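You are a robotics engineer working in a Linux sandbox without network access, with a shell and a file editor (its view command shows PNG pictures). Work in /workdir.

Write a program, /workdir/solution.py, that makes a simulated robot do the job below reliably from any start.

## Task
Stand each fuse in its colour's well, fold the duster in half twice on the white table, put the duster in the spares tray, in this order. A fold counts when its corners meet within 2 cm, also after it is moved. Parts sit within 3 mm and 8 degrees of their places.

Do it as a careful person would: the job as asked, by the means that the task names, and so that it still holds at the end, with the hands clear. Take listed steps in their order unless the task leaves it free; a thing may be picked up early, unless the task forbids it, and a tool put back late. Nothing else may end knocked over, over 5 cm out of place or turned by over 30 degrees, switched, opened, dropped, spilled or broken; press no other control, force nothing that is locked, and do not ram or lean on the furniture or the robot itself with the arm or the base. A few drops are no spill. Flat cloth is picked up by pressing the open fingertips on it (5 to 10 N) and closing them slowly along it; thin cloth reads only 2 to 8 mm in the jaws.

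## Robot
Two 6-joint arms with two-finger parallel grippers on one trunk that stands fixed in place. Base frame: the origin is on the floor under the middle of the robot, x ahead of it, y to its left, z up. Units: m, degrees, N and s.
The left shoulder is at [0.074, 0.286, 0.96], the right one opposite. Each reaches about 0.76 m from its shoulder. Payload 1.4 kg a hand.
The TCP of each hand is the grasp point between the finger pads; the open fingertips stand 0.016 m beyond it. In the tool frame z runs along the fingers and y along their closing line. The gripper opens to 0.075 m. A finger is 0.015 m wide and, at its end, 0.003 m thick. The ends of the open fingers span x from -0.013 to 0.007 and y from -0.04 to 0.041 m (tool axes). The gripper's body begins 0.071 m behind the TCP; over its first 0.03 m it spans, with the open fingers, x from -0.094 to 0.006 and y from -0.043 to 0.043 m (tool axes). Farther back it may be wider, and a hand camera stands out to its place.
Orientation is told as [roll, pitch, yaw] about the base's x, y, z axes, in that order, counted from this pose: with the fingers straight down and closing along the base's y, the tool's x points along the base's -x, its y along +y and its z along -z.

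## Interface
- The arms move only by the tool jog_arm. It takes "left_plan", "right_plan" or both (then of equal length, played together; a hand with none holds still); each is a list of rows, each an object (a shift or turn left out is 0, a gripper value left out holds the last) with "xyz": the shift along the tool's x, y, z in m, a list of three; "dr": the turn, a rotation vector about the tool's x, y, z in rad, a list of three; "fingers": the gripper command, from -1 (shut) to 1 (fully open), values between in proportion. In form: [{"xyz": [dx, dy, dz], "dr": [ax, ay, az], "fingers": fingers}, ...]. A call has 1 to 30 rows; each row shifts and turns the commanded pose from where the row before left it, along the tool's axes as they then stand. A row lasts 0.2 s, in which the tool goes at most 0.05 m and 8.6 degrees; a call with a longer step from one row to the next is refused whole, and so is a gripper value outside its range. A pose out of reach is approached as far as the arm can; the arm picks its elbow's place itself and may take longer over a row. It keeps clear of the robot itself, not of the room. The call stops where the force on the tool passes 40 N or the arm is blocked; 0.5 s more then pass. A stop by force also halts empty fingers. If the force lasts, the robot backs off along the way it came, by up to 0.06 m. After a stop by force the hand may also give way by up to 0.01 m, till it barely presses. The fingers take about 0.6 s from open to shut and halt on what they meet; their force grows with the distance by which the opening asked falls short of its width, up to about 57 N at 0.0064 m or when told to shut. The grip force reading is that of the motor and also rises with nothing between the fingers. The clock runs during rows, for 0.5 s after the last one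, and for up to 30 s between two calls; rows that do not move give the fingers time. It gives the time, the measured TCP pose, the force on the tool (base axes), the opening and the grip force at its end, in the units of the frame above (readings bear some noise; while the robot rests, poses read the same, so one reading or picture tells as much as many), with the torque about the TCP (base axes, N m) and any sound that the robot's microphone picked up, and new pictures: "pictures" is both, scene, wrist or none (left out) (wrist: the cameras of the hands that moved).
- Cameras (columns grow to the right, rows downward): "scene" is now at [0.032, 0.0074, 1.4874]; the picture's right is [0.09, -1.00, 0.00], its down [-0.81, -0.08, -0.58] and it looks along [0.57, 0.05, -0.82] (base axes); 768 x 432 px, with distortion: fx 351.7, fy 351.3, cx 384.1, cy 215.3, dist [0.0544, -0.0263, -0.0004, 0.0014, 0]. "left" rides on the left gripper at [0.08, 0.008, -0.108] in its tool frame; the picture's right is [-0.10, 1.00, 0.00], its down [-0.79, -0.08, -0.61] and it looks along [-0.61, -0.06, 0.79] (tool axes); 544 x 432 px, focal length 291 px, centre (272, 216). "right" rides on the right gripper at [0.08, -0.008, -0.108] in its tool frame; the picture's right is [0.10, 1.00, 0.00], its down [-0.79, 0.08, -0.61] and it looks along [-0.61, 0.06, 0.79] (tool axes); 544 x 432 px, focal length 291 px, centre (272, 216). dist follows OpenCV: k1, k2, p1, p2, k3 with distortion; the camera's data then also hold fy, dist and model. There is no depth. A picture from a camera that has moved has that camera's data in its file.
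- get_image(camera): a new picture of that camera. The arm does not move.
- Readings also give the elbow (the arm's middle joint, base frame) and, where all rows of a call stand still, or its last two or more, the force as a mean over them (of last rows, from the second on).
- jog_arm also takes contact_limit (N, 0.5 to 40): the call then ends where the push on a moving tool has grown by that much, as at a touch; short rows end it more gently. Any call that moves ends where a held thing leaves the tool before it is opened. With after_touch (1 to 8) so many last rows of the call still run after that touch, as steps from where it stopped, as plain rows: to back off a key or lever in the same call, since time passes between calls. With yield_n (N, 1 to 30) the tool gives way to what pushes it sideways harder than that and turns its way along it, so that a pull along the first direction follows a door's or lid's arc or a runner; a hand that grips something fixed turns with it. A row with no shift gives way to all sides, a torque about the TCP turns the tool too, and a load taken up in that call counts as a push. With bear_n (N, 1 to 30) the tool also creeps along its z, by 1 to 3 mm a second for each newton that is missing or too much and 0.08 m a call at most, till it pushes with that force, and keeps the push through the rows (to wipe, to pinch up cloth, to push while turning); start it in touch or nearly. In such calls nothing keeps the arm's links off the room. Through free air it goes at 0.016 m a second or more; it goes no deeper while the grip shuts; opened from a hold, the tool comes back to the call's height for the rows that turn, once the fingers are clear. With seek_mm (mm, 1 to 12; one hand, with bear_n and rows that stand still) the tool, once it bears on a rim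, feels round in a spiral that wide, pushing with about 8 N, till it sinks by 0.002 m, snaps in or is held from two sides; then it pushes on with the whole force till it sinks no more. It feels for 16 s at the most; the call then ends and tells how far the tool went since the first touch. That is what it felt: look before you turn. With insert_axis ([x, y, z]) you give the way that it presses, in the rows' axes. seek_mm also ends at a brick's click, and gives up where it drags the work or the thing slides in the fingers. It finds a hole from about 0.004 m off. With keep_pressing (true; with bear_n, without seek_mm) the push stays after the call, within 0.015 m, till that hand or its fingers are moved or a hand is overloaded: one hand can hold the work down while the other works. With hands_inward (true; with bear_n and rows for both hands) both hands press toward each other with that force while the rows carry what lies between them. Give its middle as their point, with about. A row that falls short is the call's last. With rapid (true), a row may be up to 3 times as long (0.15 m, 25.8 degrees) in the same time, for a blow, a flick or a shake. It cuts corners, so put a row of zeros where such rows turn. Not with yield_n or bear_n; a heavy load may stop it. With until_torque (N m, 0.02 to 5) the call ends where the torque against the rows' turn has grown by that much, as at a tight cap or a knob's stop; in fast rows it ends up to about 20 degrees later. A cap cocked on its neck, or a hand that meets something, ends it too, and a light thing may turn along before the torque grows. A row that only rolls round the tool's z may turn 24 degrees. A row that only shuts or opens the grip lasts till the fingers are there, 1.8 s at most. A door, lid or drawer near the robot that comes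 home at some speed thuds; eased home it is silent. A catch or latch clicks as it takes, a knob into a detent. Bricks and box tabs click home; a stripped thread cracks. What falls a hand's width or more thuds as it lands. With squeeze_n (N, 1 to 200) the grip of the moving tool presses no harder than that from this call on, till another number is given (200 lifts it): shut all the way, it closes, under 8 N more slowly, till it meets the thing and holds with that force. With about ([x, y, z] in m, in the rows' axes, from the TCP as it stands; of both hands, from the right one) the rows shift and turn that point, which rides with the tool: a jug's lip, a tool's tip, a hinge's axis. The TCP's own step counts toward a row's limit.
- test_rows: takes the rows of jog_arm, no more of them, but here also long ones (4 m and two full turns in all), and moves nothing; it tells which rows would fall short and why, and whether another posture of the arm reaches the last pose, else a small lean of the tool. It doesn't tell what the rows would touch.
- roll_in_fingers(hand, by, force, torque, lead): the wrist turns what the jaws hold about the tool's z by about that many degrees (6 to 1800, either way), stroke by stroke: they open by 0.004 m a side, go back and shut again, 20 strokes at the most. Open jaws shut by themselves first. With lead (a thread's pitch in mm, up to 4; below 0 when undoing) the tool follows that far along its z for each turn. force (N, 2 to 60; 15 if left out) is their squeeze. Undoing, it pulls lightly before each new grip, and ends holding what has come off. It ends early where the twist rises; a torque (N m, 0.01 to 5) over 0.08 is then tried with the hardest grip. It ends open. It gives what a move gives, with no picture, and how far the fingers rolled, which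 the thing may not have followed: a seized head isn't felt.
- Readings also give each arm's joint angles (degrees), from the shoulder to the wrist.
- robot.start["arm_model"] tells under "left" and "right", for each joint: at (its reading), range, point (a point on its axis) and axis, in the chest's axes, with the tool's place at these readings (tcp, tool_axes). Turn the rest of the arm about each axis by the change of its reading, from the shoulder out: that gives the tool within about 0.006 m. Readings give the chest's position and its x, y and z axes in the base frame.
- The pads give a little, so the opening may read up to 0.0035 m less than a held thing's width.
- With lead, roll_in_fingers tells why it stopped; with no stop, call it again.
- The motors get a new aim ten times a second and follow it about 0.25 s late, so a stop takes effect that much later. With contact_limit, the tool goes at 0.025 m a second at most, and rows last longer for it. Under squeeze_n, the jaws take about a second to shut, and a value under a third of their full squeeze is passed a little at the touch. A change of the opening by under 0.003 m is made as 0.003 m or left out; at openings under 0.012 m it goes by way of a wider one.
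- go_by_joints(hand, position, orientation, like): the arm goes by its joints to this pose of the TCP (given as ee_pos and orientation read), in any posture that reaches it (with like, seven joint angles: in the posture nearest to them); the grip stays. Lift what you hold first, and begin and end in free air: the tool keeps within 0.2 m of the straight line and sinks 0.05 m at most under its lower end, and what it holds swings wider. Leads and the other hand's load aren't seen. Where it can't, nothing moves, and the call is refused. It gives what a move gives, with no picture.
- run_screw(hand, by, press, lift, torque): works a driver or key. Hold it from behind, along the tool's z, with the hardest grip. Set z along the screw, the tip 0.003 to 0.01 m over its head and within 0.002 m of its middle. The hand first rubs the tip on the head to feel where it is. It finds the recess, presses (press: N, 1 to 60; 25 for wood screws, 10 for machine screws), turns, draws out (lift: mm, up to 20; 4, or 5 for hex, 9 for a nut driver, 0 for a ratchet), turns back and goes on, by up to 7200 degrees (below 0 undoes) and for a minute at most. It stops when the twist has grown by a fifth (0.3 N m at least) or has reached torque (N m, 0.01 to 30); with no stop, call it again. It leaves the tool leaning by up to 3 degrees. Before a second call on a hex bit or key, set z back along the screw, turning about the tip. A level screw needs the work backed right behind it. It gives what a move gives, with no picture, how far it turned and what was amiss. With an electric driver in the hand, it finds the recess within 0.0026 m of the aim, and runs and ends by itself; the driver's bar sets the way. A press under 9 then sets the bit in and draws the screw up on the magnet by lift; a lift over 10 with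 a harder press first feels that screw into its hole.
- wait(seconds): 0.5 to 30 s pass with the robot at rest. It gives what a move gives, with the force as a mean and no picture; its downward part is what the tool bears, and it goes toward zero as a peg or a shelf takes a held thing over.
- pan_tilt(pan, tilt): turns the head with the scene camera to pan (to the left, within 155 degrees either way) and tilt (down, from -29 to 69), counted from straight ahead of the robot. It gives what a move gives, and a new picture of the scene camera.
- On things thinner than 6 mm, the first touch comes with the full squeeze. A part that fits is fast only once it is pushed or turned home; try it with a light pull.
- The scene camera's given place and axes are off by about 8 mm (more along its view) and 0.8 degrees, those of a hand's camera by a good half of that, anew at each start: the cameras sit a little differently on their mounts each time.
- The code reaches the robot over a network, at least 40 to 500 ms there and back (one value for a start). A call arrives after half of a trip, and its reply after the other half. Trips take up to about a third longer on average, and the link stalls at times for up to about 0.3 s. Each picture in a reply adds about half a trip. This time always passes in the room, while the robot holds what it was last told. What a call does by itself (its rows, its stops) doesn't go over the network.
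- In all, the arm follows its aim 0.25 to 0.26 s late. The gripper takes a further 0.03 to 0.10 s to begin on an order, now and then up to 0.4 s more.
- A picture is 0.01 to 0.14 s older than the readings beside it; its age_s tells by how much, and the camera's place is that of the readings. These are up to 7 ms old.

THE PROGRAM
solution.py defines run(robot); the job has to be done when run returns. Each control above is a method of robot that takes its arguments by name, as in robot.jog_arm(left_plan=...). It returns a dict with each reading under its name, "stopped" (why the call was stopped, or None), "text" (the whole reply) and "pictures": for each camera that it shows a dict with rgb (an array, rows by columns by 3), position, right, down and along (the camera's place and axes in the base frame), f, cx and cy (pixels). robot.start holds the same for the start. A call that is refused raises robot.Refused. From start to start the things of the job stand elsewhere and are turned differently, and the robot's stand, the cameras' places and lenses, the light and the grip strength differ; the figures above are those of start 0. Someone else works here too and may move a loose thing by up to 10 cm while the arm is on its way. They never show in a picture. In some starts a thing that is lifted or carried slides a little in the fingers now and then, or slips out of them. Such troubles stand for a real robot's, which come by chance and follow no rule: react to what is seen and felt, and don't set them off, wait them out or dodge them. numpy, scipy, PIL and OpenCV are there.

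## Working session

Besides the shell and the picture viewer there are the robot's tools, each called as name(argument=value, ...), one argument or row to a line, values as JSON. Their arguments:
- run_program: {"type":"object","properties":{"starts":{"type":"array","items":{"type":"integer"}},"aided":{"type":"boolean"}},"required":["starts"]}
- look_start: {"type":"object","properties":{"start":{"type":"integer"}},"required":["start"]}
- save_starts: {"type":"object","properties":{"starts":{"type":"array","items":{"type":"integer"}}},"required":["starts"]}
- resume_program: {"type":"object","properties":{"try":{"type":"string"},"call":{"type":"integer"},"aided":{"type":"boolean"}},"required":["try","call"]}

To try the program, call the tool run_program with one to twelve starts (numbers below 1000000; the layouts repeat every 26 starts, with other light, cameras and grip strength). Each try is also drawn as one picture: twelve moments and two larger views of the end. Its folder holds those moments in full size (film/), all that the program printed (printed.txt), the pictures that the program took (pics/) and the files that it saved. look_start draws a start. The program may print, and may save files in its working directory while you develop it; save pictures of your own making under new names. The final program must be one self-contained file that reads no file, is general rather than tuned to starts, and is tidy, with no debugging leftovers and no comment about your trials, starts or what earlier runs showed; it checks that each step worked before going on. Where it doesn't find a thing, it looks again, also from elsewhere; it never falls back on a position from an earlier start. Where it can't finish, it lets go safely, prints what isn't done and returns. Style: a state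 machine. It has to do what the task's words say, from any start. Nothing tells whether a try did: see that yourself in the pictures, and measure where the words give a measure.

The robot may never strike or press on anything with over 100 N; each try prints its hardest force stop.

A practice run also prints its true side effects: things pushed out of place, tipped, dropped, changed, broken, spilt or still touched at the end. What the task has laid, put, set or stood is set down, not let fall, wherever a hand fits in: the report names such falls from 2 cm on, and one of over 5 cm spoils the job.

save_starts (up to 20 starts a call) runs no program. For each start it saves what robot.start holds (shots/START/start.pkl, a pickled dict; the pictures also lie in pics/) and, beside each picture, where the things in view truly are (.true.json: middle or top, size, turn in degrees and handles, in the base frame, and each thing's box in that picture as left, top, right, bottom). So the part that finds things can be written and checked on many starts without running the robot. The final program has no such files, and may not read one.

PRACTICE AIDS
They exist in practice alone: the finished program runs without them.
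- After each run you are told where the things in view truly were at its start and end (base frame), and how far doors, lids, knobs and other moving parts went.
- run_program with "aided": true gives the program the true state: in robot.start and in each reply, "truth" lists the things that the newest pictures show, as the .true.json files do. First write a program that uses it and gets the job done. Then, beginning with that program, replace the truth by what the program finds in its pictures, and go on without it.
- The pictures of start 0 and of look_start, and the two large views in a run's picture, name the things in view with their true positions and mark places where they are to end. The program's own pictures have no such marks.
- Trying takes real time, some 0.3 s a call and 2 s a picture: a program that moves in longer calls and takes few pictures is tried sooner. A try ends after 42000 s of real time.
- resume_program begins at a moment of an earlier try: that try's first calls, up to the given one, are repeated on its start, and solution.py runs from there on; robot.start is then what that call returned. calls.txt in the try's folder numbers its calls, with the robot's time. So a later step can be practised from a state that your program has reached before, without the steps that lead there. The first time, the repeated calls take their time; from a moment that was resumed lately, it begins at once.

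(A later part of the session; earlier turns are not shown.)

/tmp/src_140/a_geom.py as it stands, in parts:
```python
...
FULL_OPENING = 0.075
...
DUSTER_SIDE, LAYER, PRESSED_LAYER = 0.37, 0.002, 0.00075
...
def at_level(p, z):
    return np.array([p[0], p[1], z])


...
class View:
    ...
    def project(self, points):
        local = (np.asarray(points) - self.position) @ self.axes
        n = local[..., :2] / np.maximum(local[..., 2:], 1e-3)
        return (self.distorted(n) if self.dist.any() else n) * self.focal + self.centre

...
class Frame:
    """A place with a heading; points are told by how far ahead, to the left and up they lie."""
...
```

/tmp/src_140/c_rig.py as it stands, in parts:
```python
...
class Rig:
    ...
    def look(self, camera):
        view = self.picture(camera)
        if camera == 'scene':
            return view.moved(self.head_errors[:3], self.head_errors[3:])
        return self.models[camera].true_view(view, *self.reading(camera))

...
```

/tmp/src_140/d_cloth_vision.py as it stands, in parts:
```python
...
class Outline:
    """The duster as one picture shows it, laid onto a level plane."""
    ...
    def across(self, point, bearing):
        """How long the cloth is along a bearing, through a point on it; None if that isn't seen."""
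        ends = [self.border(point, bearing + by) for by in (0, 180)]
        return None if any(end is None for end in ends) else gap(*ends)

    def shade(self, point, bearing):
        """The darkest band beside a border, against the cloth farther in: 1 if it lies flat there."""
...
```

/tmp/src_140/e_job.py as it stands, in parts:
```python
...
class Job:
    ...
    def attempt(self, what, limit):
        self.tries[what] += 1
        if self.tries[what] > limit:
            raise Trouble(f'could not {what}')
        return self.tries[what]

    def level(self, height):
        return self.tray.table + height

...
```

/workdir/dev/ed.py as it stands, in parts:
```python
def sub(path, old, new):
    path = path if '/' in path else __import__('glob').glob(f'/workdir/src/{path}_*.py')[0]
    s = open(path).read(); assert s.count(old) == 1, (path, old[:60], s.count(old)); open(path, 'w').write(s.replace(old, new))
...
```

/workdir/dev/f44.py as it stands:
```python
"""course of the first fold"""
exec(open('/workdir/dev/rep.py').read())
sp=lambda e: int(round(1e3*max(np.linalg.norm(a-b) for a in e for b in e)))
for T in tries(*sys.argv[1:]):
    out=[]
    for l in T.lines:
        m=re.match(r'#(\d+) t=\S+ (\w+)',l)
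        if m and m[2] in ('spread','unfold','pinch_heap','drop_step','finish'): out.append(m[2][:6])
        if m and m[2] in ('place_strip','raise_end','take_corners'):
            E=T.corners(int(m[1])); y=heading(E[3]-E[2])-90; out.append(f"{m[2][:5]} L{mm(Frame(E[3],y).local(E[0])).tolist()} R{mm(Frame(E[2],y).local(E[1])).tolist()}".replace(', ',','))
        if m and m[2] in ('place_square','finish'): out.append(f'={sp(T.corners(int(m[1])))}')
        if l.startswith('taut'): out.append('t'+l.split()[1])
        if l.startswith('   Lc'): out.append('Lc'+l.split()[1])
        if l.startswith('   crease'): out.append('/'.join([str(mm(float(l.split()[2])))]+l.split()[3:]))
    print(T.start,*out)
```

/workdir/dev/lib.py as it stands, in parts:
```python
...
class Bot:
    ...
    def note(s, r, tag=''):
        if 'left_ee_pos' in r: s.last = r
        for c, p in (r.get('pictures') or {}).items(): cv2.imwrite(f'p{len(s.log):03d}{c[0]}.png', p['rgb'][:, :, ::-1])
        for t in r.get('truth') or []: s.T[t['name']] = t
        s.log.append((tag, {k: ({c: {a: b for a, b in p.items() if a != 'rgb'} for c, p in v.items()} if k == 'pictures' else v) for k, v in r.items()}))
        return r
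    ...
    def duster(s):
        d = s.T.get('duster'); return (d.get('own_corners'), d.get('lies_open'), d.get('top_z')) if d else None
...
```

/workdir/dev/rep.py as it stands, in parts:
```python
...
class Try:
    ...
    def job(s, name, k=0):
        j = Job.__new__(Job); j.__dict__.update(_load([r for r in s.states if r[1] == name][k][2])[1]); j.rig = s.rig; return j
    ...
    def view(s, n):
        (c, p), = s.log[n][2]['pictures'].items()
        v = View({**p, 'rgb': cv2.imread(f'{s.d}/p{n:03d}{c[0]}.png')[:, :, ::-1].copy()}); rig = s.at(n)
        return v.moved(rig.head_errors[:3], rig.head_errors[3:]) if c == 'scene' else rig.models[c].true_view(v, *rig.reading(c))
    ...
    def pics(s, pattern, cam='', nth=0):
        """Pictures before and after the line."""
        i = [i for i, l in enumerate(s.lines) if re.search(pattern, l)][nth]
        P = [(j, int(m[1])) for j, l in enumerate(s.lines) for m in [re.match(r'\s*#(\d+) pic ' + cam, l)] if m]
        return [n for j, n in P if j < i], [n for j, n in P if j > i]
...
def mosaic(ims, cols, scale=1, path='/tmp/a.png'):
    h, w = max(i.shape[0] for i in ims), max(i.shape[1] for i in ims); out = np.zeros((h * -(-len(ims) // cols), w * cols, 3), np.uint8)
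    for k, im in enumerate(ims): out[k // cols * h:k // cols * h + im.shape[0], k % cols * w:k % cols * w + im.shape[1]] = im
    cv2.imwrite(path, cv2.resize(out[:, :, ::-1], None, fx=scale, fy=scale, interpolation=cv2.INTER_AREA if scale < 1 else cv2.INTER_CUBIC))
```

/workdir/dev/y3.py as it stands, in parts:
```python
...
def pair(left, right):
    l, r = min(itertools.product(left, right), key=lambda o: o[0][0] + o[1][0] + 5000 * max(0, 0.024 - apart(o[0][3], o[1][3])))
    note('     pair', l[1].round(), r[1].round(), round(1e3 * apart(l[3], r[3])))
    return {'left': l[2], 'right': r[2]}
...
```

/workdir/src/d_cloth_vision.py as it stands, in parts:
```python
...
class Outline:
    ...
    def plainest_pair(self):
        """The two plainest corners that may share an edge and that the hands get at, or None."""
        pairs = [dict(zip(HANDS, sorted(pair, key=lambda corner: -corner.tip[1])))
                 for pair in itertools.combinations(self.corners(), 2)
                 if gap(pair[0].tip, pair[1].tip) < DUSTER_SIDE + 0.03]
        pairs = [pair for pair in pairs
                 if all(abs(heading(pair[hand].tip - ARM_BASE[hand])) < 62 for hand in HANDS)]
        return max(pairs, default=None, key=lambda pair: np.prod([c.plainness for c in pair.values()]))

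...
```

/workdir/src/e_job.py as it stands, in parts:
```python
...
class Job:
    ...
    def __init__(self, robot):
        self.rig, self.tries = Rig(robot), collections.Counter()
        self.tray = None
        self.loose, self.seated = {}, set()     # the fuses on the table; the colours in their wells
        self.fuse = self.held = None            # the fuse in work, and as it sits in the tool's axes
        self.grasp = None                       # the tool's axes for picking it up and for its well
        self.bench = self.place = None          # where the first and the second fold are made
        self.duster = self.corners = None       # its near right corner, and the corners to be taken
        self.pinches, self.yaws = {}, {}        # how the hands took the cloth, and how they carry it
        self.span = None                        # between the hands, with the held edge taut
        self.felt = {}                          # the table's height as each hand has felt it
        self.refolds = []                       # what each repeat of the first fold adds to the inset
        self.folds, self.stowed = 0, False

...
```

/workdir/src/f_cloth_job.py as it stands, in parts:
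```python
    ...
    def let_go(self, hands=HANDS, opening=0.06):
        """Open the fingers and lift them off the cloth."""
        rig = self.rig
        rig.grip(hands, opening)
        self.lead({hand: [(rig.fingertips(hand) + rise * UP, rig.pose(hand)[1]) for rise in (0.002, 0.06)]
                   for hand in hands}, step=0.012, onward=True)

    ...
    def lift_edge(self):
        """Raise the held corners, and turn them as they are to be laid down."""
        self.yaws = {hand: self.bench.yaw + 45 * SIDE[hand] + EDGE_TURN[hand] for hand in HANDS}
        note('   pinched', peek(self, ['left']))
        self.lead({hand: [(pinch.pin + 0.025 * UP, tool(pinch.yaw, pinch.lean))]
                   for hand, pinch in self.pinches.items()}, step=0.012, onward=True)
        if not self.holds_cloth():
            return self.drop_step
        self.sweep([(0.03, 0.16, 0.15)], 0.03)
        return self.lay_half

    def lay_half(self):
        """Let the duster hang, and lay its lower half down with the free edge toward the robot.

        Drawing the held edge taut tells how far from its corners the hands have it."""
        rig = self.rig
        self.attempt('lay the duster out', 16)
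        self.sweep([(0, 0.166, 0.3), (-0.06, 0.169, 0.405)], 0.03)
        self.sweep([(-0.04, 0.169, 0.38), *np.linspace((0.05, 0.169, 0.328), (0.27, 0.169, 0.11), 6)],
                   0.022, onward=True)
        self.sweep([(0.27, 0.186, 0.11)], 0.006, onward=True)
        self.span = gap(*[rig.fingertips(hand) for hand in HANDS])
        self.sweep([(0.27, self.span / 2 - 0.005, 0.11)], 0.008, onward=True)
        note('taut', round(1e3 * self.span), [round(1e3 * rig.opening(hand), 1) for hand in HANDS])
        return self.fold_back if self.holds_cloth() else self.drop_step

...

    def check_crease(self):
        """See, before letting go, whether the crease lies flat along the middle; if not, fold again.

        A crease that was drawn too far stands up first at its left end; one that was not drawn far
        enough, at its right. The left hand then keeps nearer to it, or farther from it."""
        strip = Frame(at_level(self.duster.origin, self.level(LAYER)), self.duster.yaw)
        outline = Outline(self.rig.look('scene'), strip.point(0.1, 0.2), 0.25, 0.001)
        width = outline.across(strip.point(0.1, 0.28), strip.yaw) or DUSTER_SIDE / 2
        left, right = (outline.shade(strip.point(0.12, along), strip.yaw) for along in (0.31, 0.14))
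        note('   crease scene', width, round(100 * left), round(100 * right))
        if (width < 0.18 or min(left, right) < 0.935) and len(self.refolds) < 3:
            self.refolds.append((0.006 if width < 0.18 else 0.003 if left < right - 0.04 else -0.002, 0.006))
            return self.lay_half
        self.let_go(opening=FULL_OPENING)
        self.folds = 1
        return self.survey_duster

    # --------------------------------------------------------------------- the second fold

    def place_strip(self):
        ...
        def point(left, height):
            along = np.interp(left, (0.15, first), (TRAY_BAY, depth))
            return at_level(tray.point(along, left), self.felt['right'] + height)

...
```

run_program(
  starts=[1638,1646,1650,1652,1603,1609,1598,1592],
  aided=true,
)

```text
start 1638: the program ran to its end; ended at 233 s after 102 calls; force stops 0; side effects: none; picture: runs/141_start1638/film.png
truly, at the start (base frame, m): green spare fuse middle [0.397, -0.263, 0.769], turned -96.0 degrees; red spare fuse middle [0.496, -0.064, 0.769], turned -45.0 degrees; blue spare fuse middle [0.402, -0.377, 0.769], turned -85.0 degrees; yellow spare fuse middle [0.382, -0.162, 0.769], turned -106.0 degrees; white spare fuse middle [0.405, -0.336, 0.769], turned -78.0 degrees; duster middle [0.502, 0.25, 0.762], its own corners [[0.434, 0.33, 0.741], [0.428, 0.2, 0.768], [0.493, 0.147, 0.741], [0.597, 0.379, 0.741]], 29% lying open; white table top [0.581, 0.05, 0.74], turned -77.0 degrees; spares tray top [0.642, -0.243, 0.744], turned -77.0 degrees; spares tray middle [0.612, -0.25, 0.755], turned -77.0 degrees
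truly, at the end (base frame, m): blue spare fuse middle [0.402, -0.377, 0.769], turned -85.0 degrees; white spare fuse middle [0.405, -0.336, 0.769], turned -78.0 degrees; duster middle [0.438, 0.28, 0.742], its own corners [[0.307, 0.436, 0.746], [0.401, 0.086, 0.751], [0.404, 0.074, 0.741], [0.305, 0.43, 0.741]], 51% lying open; white table top [0.581, 0.05, 0.74], turned -77.0 degrees; spares tray middle [0.612, -0.25, 0.755], turned -77.0 degrees
Not done: stand the fuses in their wells; fold the duster twice; put the duster in the tray

start 1646: the program ran to its end; ended at 383 s after 171 calls; force stops 0; side effects: none; picture: runs/141_start1646/film.png
truly, at the start (base frame, m): green spare fuse middle [0.317, -0.218, 0.769], turned -60.0 degrees; red spare fuse middle [0.285, -0.092, 0.769], turned -85.0 degrees; blue spare fuse middle [0.364, -0.336, 0.769], turned -61.0 degrees; yellow spare fuse middle [0.292, -0.139, 0.769], turned -83.0 degrees; white spare fuse middle [0.337, -0.283, 0.769], turned -91.0 degrees; duster middle [0.402, 0.316, 0.762], its own corners [[0.329, 0.391, 0.741], [0.331, 0.261, 0.768], [0.4, 0.212, 0.741], [0.488, 0.45, 0.741]], 29% lying open; white table top [0.493, 0.121, 0.74], turned -74.0 degrees; spares tray top [0.575, -0.167, 0.744], turned -74.0 degrees; spares tray middle [0.545, -0.176, 0.755], turned -74.0 degrees
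truly, at the end (base frame, m): red spare fuse middle [0.308, -0.064, 0.751], turned -34.0 degrees; blue spare fuse middle [0.364, -0.336, 0.769], turned -61.0 degrees; yellow spare fuse middle [0.292, -0.139, 0.769], turned -83.0 degrees; duster middle [0.414, 0.327, 0.742], its own corners [[0.275, 0.475, 0.758], [0.395, 0.127, 0.752], [0.393, 0.12, 0.741], [0.278, 0.472, 0.754]], 51% lying open; white table top [0.493, 0.121, 0.74], turned -74.0 degrees; spares tray middle [0.545, -0.176, 0.755], turned -74.0 degrees
Not done: stand the fuses in their wells; fold the duster twice; put the duster in the tray

start 1650: the program ran to its end; ended at 187 s after 111 calls; force stops 0; side effects: none; picture: runs/141_start1650/film.png
truly, at the start (base frame, m): green spare fuse middle [0.278, -0.248, 0.769], turned -93.0 degrees; red spare fuse middle [0.289, -0.133, 0.769], turned -97.0 degrees; blue spare fuse middle [0.327, -0.425, 0.769], turned -71.0 degrees; yellow spare fuse middle [0.294, -0.201, 0.769], turned -89.0 degrees; white spare fuse middle [0.289, -0.311, 0.769], turned -88.0 degrees; duster middle [0.431, 0.251, 0.762], its own corners [[0.367, 0.334, 0.741], [0.355, 0.205, 0.768], [0.417, 0.148, 0.741], [0.533, 0.374, 0.741]], 29% lying open; white table top [0.499, 0.047, 0.74], turned -80.0 degrees; spares tray top [0.545, -0.249, 0.744], turned -80.0 degrees; spares tray middle [0.514, -0.254, 0.755], turned -80.0 degrees
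truly, at the end (base frame, m): green spare fuse middle [0.278, -0.248, 0.769], turned -93.0 degrees; red spare fuse middle [0.289, -0.133, 0.769], turned -97.0 degrees; blue spare fuse middle [0.327, -0.425, 0.769], turned -71.0 degrees; yellow spare fuse middle [0.294, -0.201, 0.769], turned -89.0 degrees; white spare fuse middle [0.289, -0.311, 0.769], turned -88.0 degrees; duster middle [0.404, 0.16, 0.741], its own corners [[0.355, 0.352, 0.742], [0.314, -0.013, 0.75], [0.278, -0.015, 0.741], [0.322, 0.344, 0.745]], 55% lying open; white table top [0.499, 0.047, 0.74], turned -80.0 degrees; spares tray middle [0.514, -0.254, 0.755], turned -80.0 degrees
Not done: stand the fuses in their wells; fold the duster twice; put the duster in the tray

start 1652: the program ran to its end; ended at 219 s after 104 calls; force stops 0; side effects: none; picture: runs/141_start1652/film.png
truly, at the start (base frame, m): green spare fuse middle [0.334, -0.312, 0.769], turned -83.0 degrees; red spare fuse middle [0.346, -0.11, 0.769], turned -68.0 degrees; blue spare fuse middle [0.347, -0.473, 0.769], turned -62.0 degrees; yellow spare fuse middle [0.302, -0.183, 0.769], turned -58.0 degrees; white spare fuse middle [0.328, -0.248, 0.769], turned -64.0 degrees; duster middle [0.449, 0.201, 0.762], its own corners [[0.383, 0.283, 0.741], [0.373, 0.154, 0.768], [0.437, 0.098, 0.741], [0.548, 0.327, 0.741]], 29% lying open; white table top [0.521, -0.001, 0.74], turned -79.0 degrees; spares tray top [0.574, -0.296, 0.744], turned -79.0 degrees; spares tray middle [0.543, -0.302, 0.755], turned -79.0 degrees
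truly, at the end (base frame, m): green spare fuse middle [0.334, -0.312, 0.769], turned -83.0 degrees; red spare fuse middle [0.346, -0.11, 0.769], turned -68.0 degrees; blue spare fuse middle [0.347, -0.473, 0.769], turned -62.0 degrees; yellow spare fuse middle [0.302, -0.183, 0.769], turned -58.0 degrees; duster middle [0.433, 0.277, 0.742], its own corners [[0.303, 0.436, 0.747], [0.403, 0.079, 0.75], [0.398, 0.074, 0.741], [0.306, 0.432, 0.741]], 51% lying open; white table top [0.521, -0.001, 0.74], turned -79.0 degrees; spares tray top [0.574, -0.296, 0.744], turned -79.0 degrees; spares tray middle [0.543, -0.302, 0.755], turned -79.0 degrees
Not done: stand the fuses in their wells; fold the duster twice; put the duster in the tray

start 1603: the program ran to its end; ended at 211 s after 127 calls; force stops 0; side effects: none; picture: runs/141_start1603/film.png
truly, at the start (base frame, m): green spare fuse middle [0.344, -0.306, 0.769], turned -85.0 degrees; red spare fuse middle [0.368, -0.11, 0.769], turned -98.0 degrees; blue spare fuse middle [0.382, -0.433, 0.769], turned -71.0 degrees; yellow spare fuse middle [0.324, -0.259, 0.769], turned -60.0 degrees; white spare fuse middle [0.365, -0.375, 0.769], turned -80.0 degrees; duster middle [0.441, 0.207, 0.762], its own corners [[0.371, 0.285, 0.741], [0.369, 0.155, 0.768], [0.436, 0.104, 0.741], [0.532, 0.338, 0.741]], 29% lying open; white table top [0.526, 0.01, 0.74], turned -76.0 degrees; spares tray top [0.597, -0.282, 0.744], turned -76.0 degrees; spares tray middle [0.567, -0.29, 0.755], turned -76.0 degrees
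truly, at the end (base frame, m): green spare fuse middle [0.344, -0.306, 0.769], turned -85.0 degrees; blue spare fuse middle [0.382, -0.433, 0.769], turned -71.0 degrees; white spare fuse middle [0.365, -0.375, 0.769], turned -80.0 degrees; duster middle [0.413, 0.294, 0.742], its own corners [[0.274, 0.446, 0.743], [0.391, 0.094, 0.75], [0.39, 0.087, 0.741], [0.276, 0.443, 0.741]], 51% lying open; spares tray top [0.597, -0.282, 0.744], turned -76.0 degrees; spares tray middle [0.567, -0.29, 0.755], turned -76.0 degrees
Not done: stand the fuses in their wells; fold the duster twice; put the duster in the tray

start 1609: the program ran to its end; ended at 236 s after 103 calls; force stops 0; side effects: none; picture: runs/141_start1609/film.png
truly, at the start (base frame, m): green spare fuse middle [0.413, -0.256, 0.769], turned -87.0 degrees; red spare fuse middle [0.463, -0.034, 0.769], turned -60.0 degrees; blue spare fuse middle [0.441, -0.379, 0.769], turned -74.0 degrees; yellow spare fuse middle [0.423, -0.125, 0.769], turned -63.0 degrees; white spare fuse middle [0.44, -0.297, 0.769], turned -100.0 degrees; duster middle [0.571, 0.246, 0.762], its own corners [[0.508, 0.33, 0.741], [0.493, 0.201, 0.768], [0.555, 0.144, 0.741], [0.674, 0.368, 0.741]], 29% lying open; white table top [0.636, 0.041, 0.74], turned -81.0 degrees; spares tray top [0.677, -0.256, 0.744], turned -81.0 degrees; spares tray middle [0.647, -0.26, 0.755], turned -81.0 degrees
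truly, at the end (base frame, m): green spare fuse middle [0.413, -0.256, 0.769], turned -87.0 degrees; blue spare fuse middle [0.441, -0.379, 0.769], turned -74.0 degrees; yellow spare fuse middle [0.423, -0.125, 0.769], turned -63.0 degrees; white spare fuse middle [0.44, -0.297, 0.769], turned -100.0 degrees; duster middle [0.432, 0.346, 0.742], its own corners [[0.292, 0.495, 0.751], [0.408, 0.147, 0.753], [0.409, 0.14, 0.741], [0.293, 0.492, 0.741]], 51% lying open; white table top [0.636, 0.041, 0.74], turned -81.0 degrees; spares tray top [0.677, -0.256, 0.744], turned -81.0 degrees
Not done: stand the fuses in their wells; fold the duster twice; put the duster in the tray

start 1598: the program ran to its end; ended at 186 s after 102 calls; force stops 0; side effects: none; picture: runs/141_start1598/film.png
truly, at the start (base frame, m): green spare fuse middle [0.278, -0.248, 0.769], turned -93.0 degrees; red spare fuse middle [0.289, -0.133, 0.769], turned -97.0 degrees; blue spare fuse middle [0.327, -0.425, 0.769], turned -71.0 degrees; yellow spare fuse middle [0.294, -0.201, 0.769], turned -89.0 degrees; white spare fuse middle [0.289, -0.311, 0.769], turned -88.0 degrees; duster middle [0.431, 0.251, 0.762], its own corners [[0.367, 0.334, 0.741], [0.355, 0.205, 0.768], [0.417, 0.148, 0.741], [0.533, 0.374, 0.741]], 29% lying open; white table top [0.499, 0.047, 0.74], turned -80.0 degrees; spares tray top [0.545, -0.249, 0.744], turned -80.0 degrees; spares tray middle [0.514, -0.254, 0.755], turned -80.0 degrees
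truly, at the end (base frame, m): red spare fuse middle [0.289, -0.133, 0.769], turned -97.0 degrees; blue spare fuse middle [0.327, -0.425, 0.769], turned -71.0 degrees; yellow spare fuse middle [0.294, -0.201, 0.769], turned -89.0 degrees; duster middle [0.429, 0.283, 0.742], its own corners [[0.291, 0.434, 0.746], [0.408, 0.086, 0.755], [0.401, 0.08, 0.741], [0.293, 0.431, 0.741]], 51% lying open; white table top [0.499, 0.047, 0.74], turned -80.0 degrees; spares tray middle [0.514, -0.254, 0.755], turned -80.0 degrees
Not done: stand the fuses in their wells; fold the duster twice; put the duster in the tray

start 1592: the program ran to its end; ended at 224 s after 114 calls; force stops 0; side effects: none; picture: runs/141_start1592/film.png
truly, at the start (base frame, m): green spare fuse middle [0.244, -0.33, 0.769], turned -75.0 degrees; red spare fuse middle [0.279, -0.18, 0.769], turned -113.0 degrees; blue spare fuse middle [0.249, -0.452, 0.769], turned -67.0 degrees; yellow spare fuse middle [0.251, -0.22, 0.769], turned -80.0 degrees; white spare fuse middle [0.25, -0.405, 0.769], turned -85.0 degrees; duster middle [0.451, 0.155, 0.762], its own corners [[0.396, 0.244, 0.741], [0.37, 0.117, 0.768], [0.426, 0.054, 0.741], [0.565, 0.267, 0.741]], 29% lying open; white table top [0.497, -0.055, 0.74], turned -86.0 degrees; spares tray top [0.511, -0.355, 0.744], turned -86.0 degrees; spares tray middle [0.48, -0.357, 0.755], turned -86.0 degrees
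truly, at the end (base frame, m): red spare fuse middle [0.279, -0.18, 0.769], turned -113.0 degrees; blue spare fuse middle [0.249, -0.452, 0.769], turned -67.0 degrees; yellow spare fuse middle [0.251, -0.22, 0.769], turned -80.0 degrees; white spare fuse middle [0.25, -0.405, 0.769], turned -85.0 degrees; duster middle [0.428, 0.279, 0.742], its own corners [[0.3, 0.436, 0.744], [0.396, 0.078, 0.75], [0.392, 0.079, 0.741], [0.303, 0.441, 0.741]], 51% lying open; white table top [0.497, -0.055, 0.74], turned -86.0 degrees; spares tray top [0.511, -0.355, 0.744], turned -86.0 degrees
Not done: stand the fuses in their wells; fold the duster twice; put the duster in the tray
```

```bash
cd /workdir && R=$(ls runs | tail -1 | cut -c1-3) && echo $R && python dev/f44.py $R
```

```text
141
1592 pinch_ spread t357 t356 t356 184/100/102 place L[-3,-6] R[6,-1] raise L[-4,-4] R[4,-2]
1598 pinch_ spread t353 184/102/94 place L[0,4] R[10,0] raise L[-1,3] R[8,4]
1603 pinch_ spread t350 184/88/99 t350 185/101/102 place L[-2,4] R[5,3] raise L[-1,3] R[3,6]
1609 pinch_ spread t348 183/101/101 place L[3,3] R[4,4] raise L[0,3] R[1,7]
1638 pinch_ spread t344 185/102/102 place L[6,6] R[2,12] raise L[4,5] R[0,12]
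1646 pinch_ spread t351 t350 t349 t348 188/94/91 t349 t349 t349 t349 188/93/91 t349 t349 t349 t347 187/98/97 place L[-2,6] R[5,3] raise L[-2,4] R[4,6]
1650 pinch_ spread t354 200/101/101 pinch_ drop_s pinch_ drop_s pinch_
1652 pinch_ spread spread t365 186/99/96 place L[-2,6] R[7,1] raise L[-2,5] R[6,4]
```

```bash
cd /workdir && awk '/lay_half/{p=1} p' runs/141_start1650/trace.txt | grep -v "arrive\|pic " | sed 's/ | .*//' | cut -c1-150 | head -42; grep "^laid" runs/141_start1646/trace.txt; cat > dev/f60.py <<'E'
exec(open('/workdir/dev/rep.py').read())
ims=[]
def crop(T,n):
    v=T.view(n); u,w=v.project(np.array([T.job('lay_half').bench.point(0.13,-0.04)]))[0].astype(int)
    im=cv2.resize(v.rgb[max(0,w-110):w+110,max(0,u-150):u+150],None,fx=1.25,fy=1.25,interpolation=cv2.INTER_CUBIC); cv2.putText(im,f'{T.start} {n}',(5,18),0,.6,(0,0,255),2); ims.append(im)
T=Try(141,1650)
for n in T.pics('spread','scene')[1][1:9]: crop(T,n)
T=Try(141,1646)
for n in T.pics('spread','scene')[1][0:6]: crop(T,n)
mosaic(ims,4,1)
E
python dev/f60.py
```

```text
#63 t=128 lay_half
TRUTH [[253 347 412] [262 12 414] [278 -2 48] [253 359 61]] top 416
TRUTH [[584 356 119] [593 12 122] [332 -12 1] [328 350 5]] top 129
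TRUTH [[579 359 118] [585 3 115] [332 -12 1] [328 350 5]] top 129
TRUTH [[579 356 111] [592 7 124] [332 -12 1] [328 351 4]] top 124
taut 354 (1.6, 1.3)
#67 t=139 fold_back
TRUTH [[579 356 111] [591 7 122] [332 -12 1] [328 351 4]] top 122
laid [0.3297 0.1755 0.745] -0.7102 0.363 0.004822
TRUTH [[466 338 114] [423 -5 140] [309 -12 1] [344 348 5]] top 140
TRUTH [[428 341 68] [380 -5 86] [309 -12 1] [344 348 5]] top 86
TRUTH [[427 341 68] [380 -5 86] [309 -12 1] [344 348 5]] top 86
  corner left ([327.8 361.5 742.2], [-15 1 0], 0, 0.5655)
  corner right ([294.3 -7.3 746.9], [-22 2 0], 0, 0.7799)
TRUTH [[376 339 37] [327 -5 46] [279 -14 1] [323 344 4]] top 48
TRUTH [[372 336 26] [327 -9 35] [278 -15 1] [322 344 4]] top 37
TRUTH [[372 332 24] [327 -9 35] [278 -15 1] [322 344 4]] top 35
   aimed {left: [359.5 338.7 765.4], right: [309.1 -4.8 772.1]} 
#75 t=150 check_crease
   crease scene 0.2004 101 101
TRUTH [[355 352 2] [314 -13 10] [278 -15 1] [322 344 5]] top 11
#78 t=154 survey_duster
survey [0.2727 -0.007 0.745] -8.005 size 0.2011 0.378 1.003
#81 t=161 pinch_heap
  #82 ! left hand out of reach, approached as far as the arm can: row 16 (row 16: the arm would meet the other arm; short by 0.013 m and 2.0 degrees) 
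  corner left ([264.6 -12.2 742.2], [-7 -4 0], -3, 0.8884)
  corner right ([464.7 -30.9 746.9], [-6 5 0], 0, 0.9539)
  #85 ! left hand out of reach, approached as far as the arm can: row 1 (row 1: the arm would meet the other arm; short by 0.003 m and 0.0 degrees) ri
  #86 ! left hand out of reach, approached as far as the arm can: row 1 (row 1: the arm would meet the other arm; short by 0.006 m and 1.0 degrees)
  #88 ! the left forearm leant on something, up to 6 N stops so far: 1 stopped in row 6 (left hand): the arm was blocked (forearm on the other arm); t
  #89 ! left hand out of reach, approached as far as the arm can: row 1 (row 1: the arm would meet the other arm; short by 0.011 m and 1.0 degrees) ri
  corner left ([266.1 -12.5 742.2], [-5 -4 0], 0, 0.8864)
  corner right ([466.4 -30.3 746.9], [-4 6 0], 0, 0.9478)
  #92 ! left hand out of reach, approached as far as the arm can: row 1 (row 1: the arm would meet the other arm; short by 0.007 m and 0.0 degrees) ri
  #93 ! left hand out of reach, approached as far as the arm can: row 1 (row 1: the arm would meet the other arm; short by 0.012 m and 1.0 degrees) ri
  #94 ! stops so far: 2
  #95 ! left hand out of reach, approached as far as the arm can: row 1 (row 1: the arm would meet the other arm; short by 0.006 m and 0.0 degrees) st
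#95 t=176 drop_step
  #96 ! stops so far: 2
  #97 ! left hand out of reach, approached as far as the arm can: row 1 (row 1: the arm would meet the other arm; short by 0.012 m and 2.0 degrees) st
#97 t=178 survey_duster
  #98 ! left hand out of reach, approached as far as the arm can: row 1 (row 1: the arm would meet the other arm; short by 0.026 m and 1.0 degrees) st
laid [0.3318 0.1739 0.7427] 5.001 0.3614 0.01829
laid [0.3205 0.1702 0.7427] 5.734 0.3603 0.01629
laid [0.316 0.1769 0.7427] 4.289 0.361 0.01447
laid [0.3078 0.1784 0.7427] 4.052 0.3609 0.0176
laid [0.3115 0.1754 0.7427] 4.289 0.361 0.01862
laid [0.3055 0.1807 0.7427] 3.798 0.3623 0.01625
laid [0.3093 0.1777 0.7427] 4.508 0.3626 0.01691
laid [0.3055 0.1807 0.7427] 4.236 0.3655 0.01524
laid [0.3108 0.1732 0.7427] 5.452 0.3631 0.01537
laid [0.3085 0.1777 0.7427] 4.271 0.3625 0.01527
laid [0.31 0.1777 0.7427] 4.744 0.3627 0.01617
laid [0.307 0.1837 0.7427] 3.798 0.3623 0.01645
```

View /tmp/a.png

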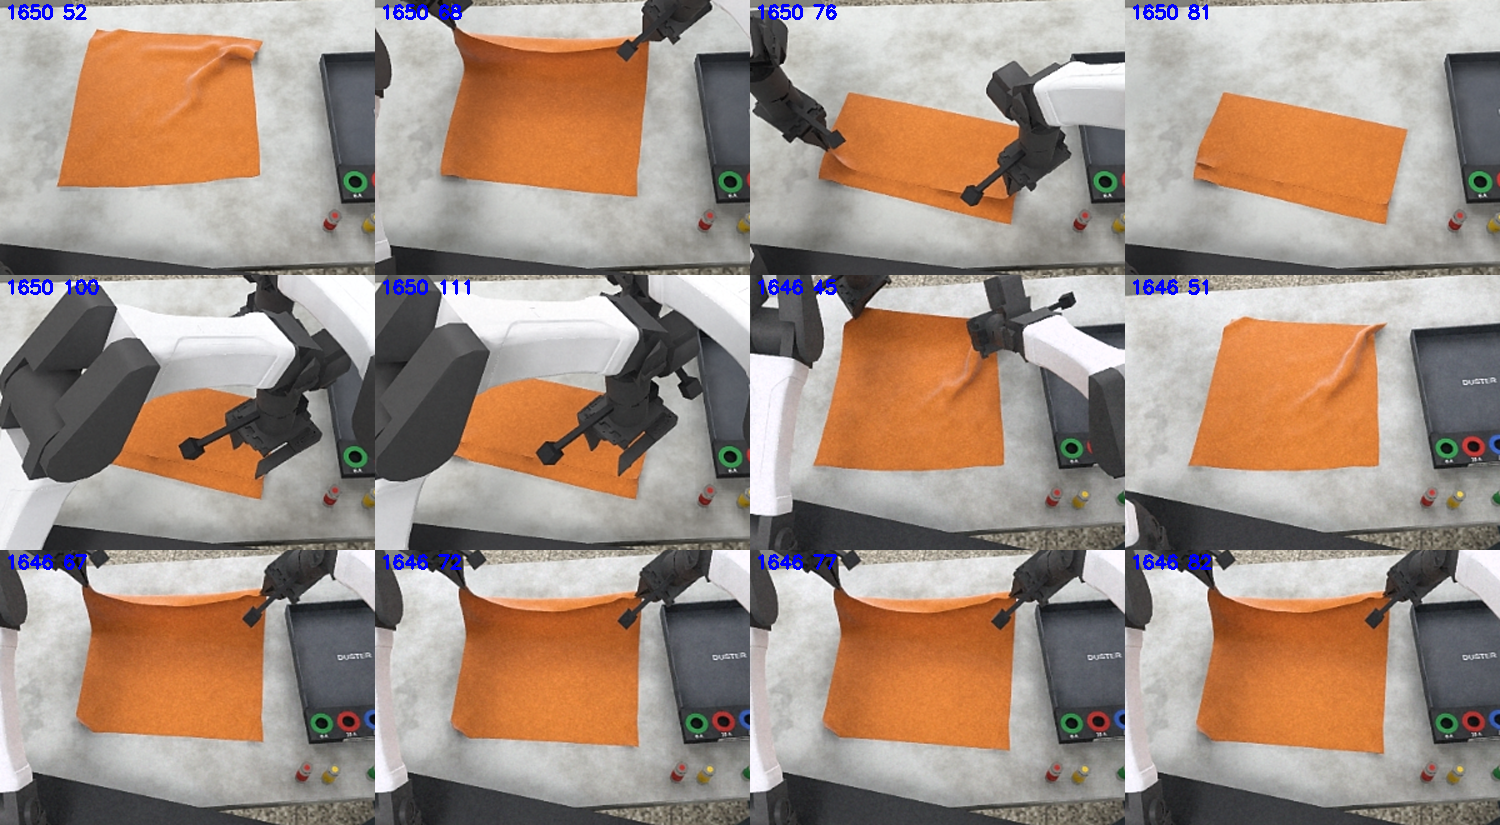

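```bash
cd /workdir && PYTHONPATH=dev python - <<'E'
from ed import sub
s=open('src/f_cloth_job.py').read()
a=s.index("    def check_crease(self):"); b=s.index("        self.let_go(opening=FULL_OPENING)\n        self.folds = 1")
s=s[:a]+'''    def check_crease(self):
        """See, before letting go, whether the crease lies flat along the middle; if not, fold again.

        A crease that was drawn too far stands up first at its left end; one that was not drawn far
        enough, at its right."""
        strip = Frame(at_level(self.duster.origin, self.level(LAYER)), self.duster.yaw)
        outline = Outline(self.rig.look('scene'), strip.point(0.1, 0.2), 0.25, 0.001)
        width = outline.across(strip.point(0.1, 0.28), strip.yaw) or DUSTER_SIDE / 2
        left, right = (outline.shade(strip.point(0.12, along), strip.yaw) for along in (0.31, 0.14))
        note('   crease scene', width, round(100 * left), round(100 * right))
        change = None
        if not 0.18 < width < 0.196:
            change = (0.006, 0.006) if width < DUSTER_SIDE / 2 else (-0.006, 0)
        elif min(left, right) < 0.935:
            change = (0.003 if left < right - 0.04 else -0.002, 0.006)
        if change and len(self.refolds) < 4:
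            self.refolds.append(change)
            return self.lay_half
'''+s[b:]
open('src/f_cloth_job.py','w').write(s)
sub('f',"self.attempt('lay the duster out', 16)","self.attempt('lay the duster out', 24)")
sub('e',"# what each repeat of the first fold adds to the inset","# what each repeat of the first fold adds to inset and sway")
sub('d',"""        pairs = [pair for pair in pairs
                 if all(""","""        pairs = [pair for pair in pairs if pair['left'].tip[1] - pair['right'].tip[1] > 0.15
                 and all(""")
E
python dev/build.py extra=w1 && V=0 python dev/mock.py 3 c | tail -2; grep -h -A8 "pinch_heap" runs/13[78]_*/trace.txt | grep "corner" | awk '{print $4}' | paste - - | awk '{printf "%d ", $1-$2}'
```

```text
2156 lines
Not done: stand the fuses in their wells
time 7.581207036972046
233 233 228 228 229 222 223 204 235 224 229 214 233 243 226 214 228 232 218 229 226 222 239 229 
```

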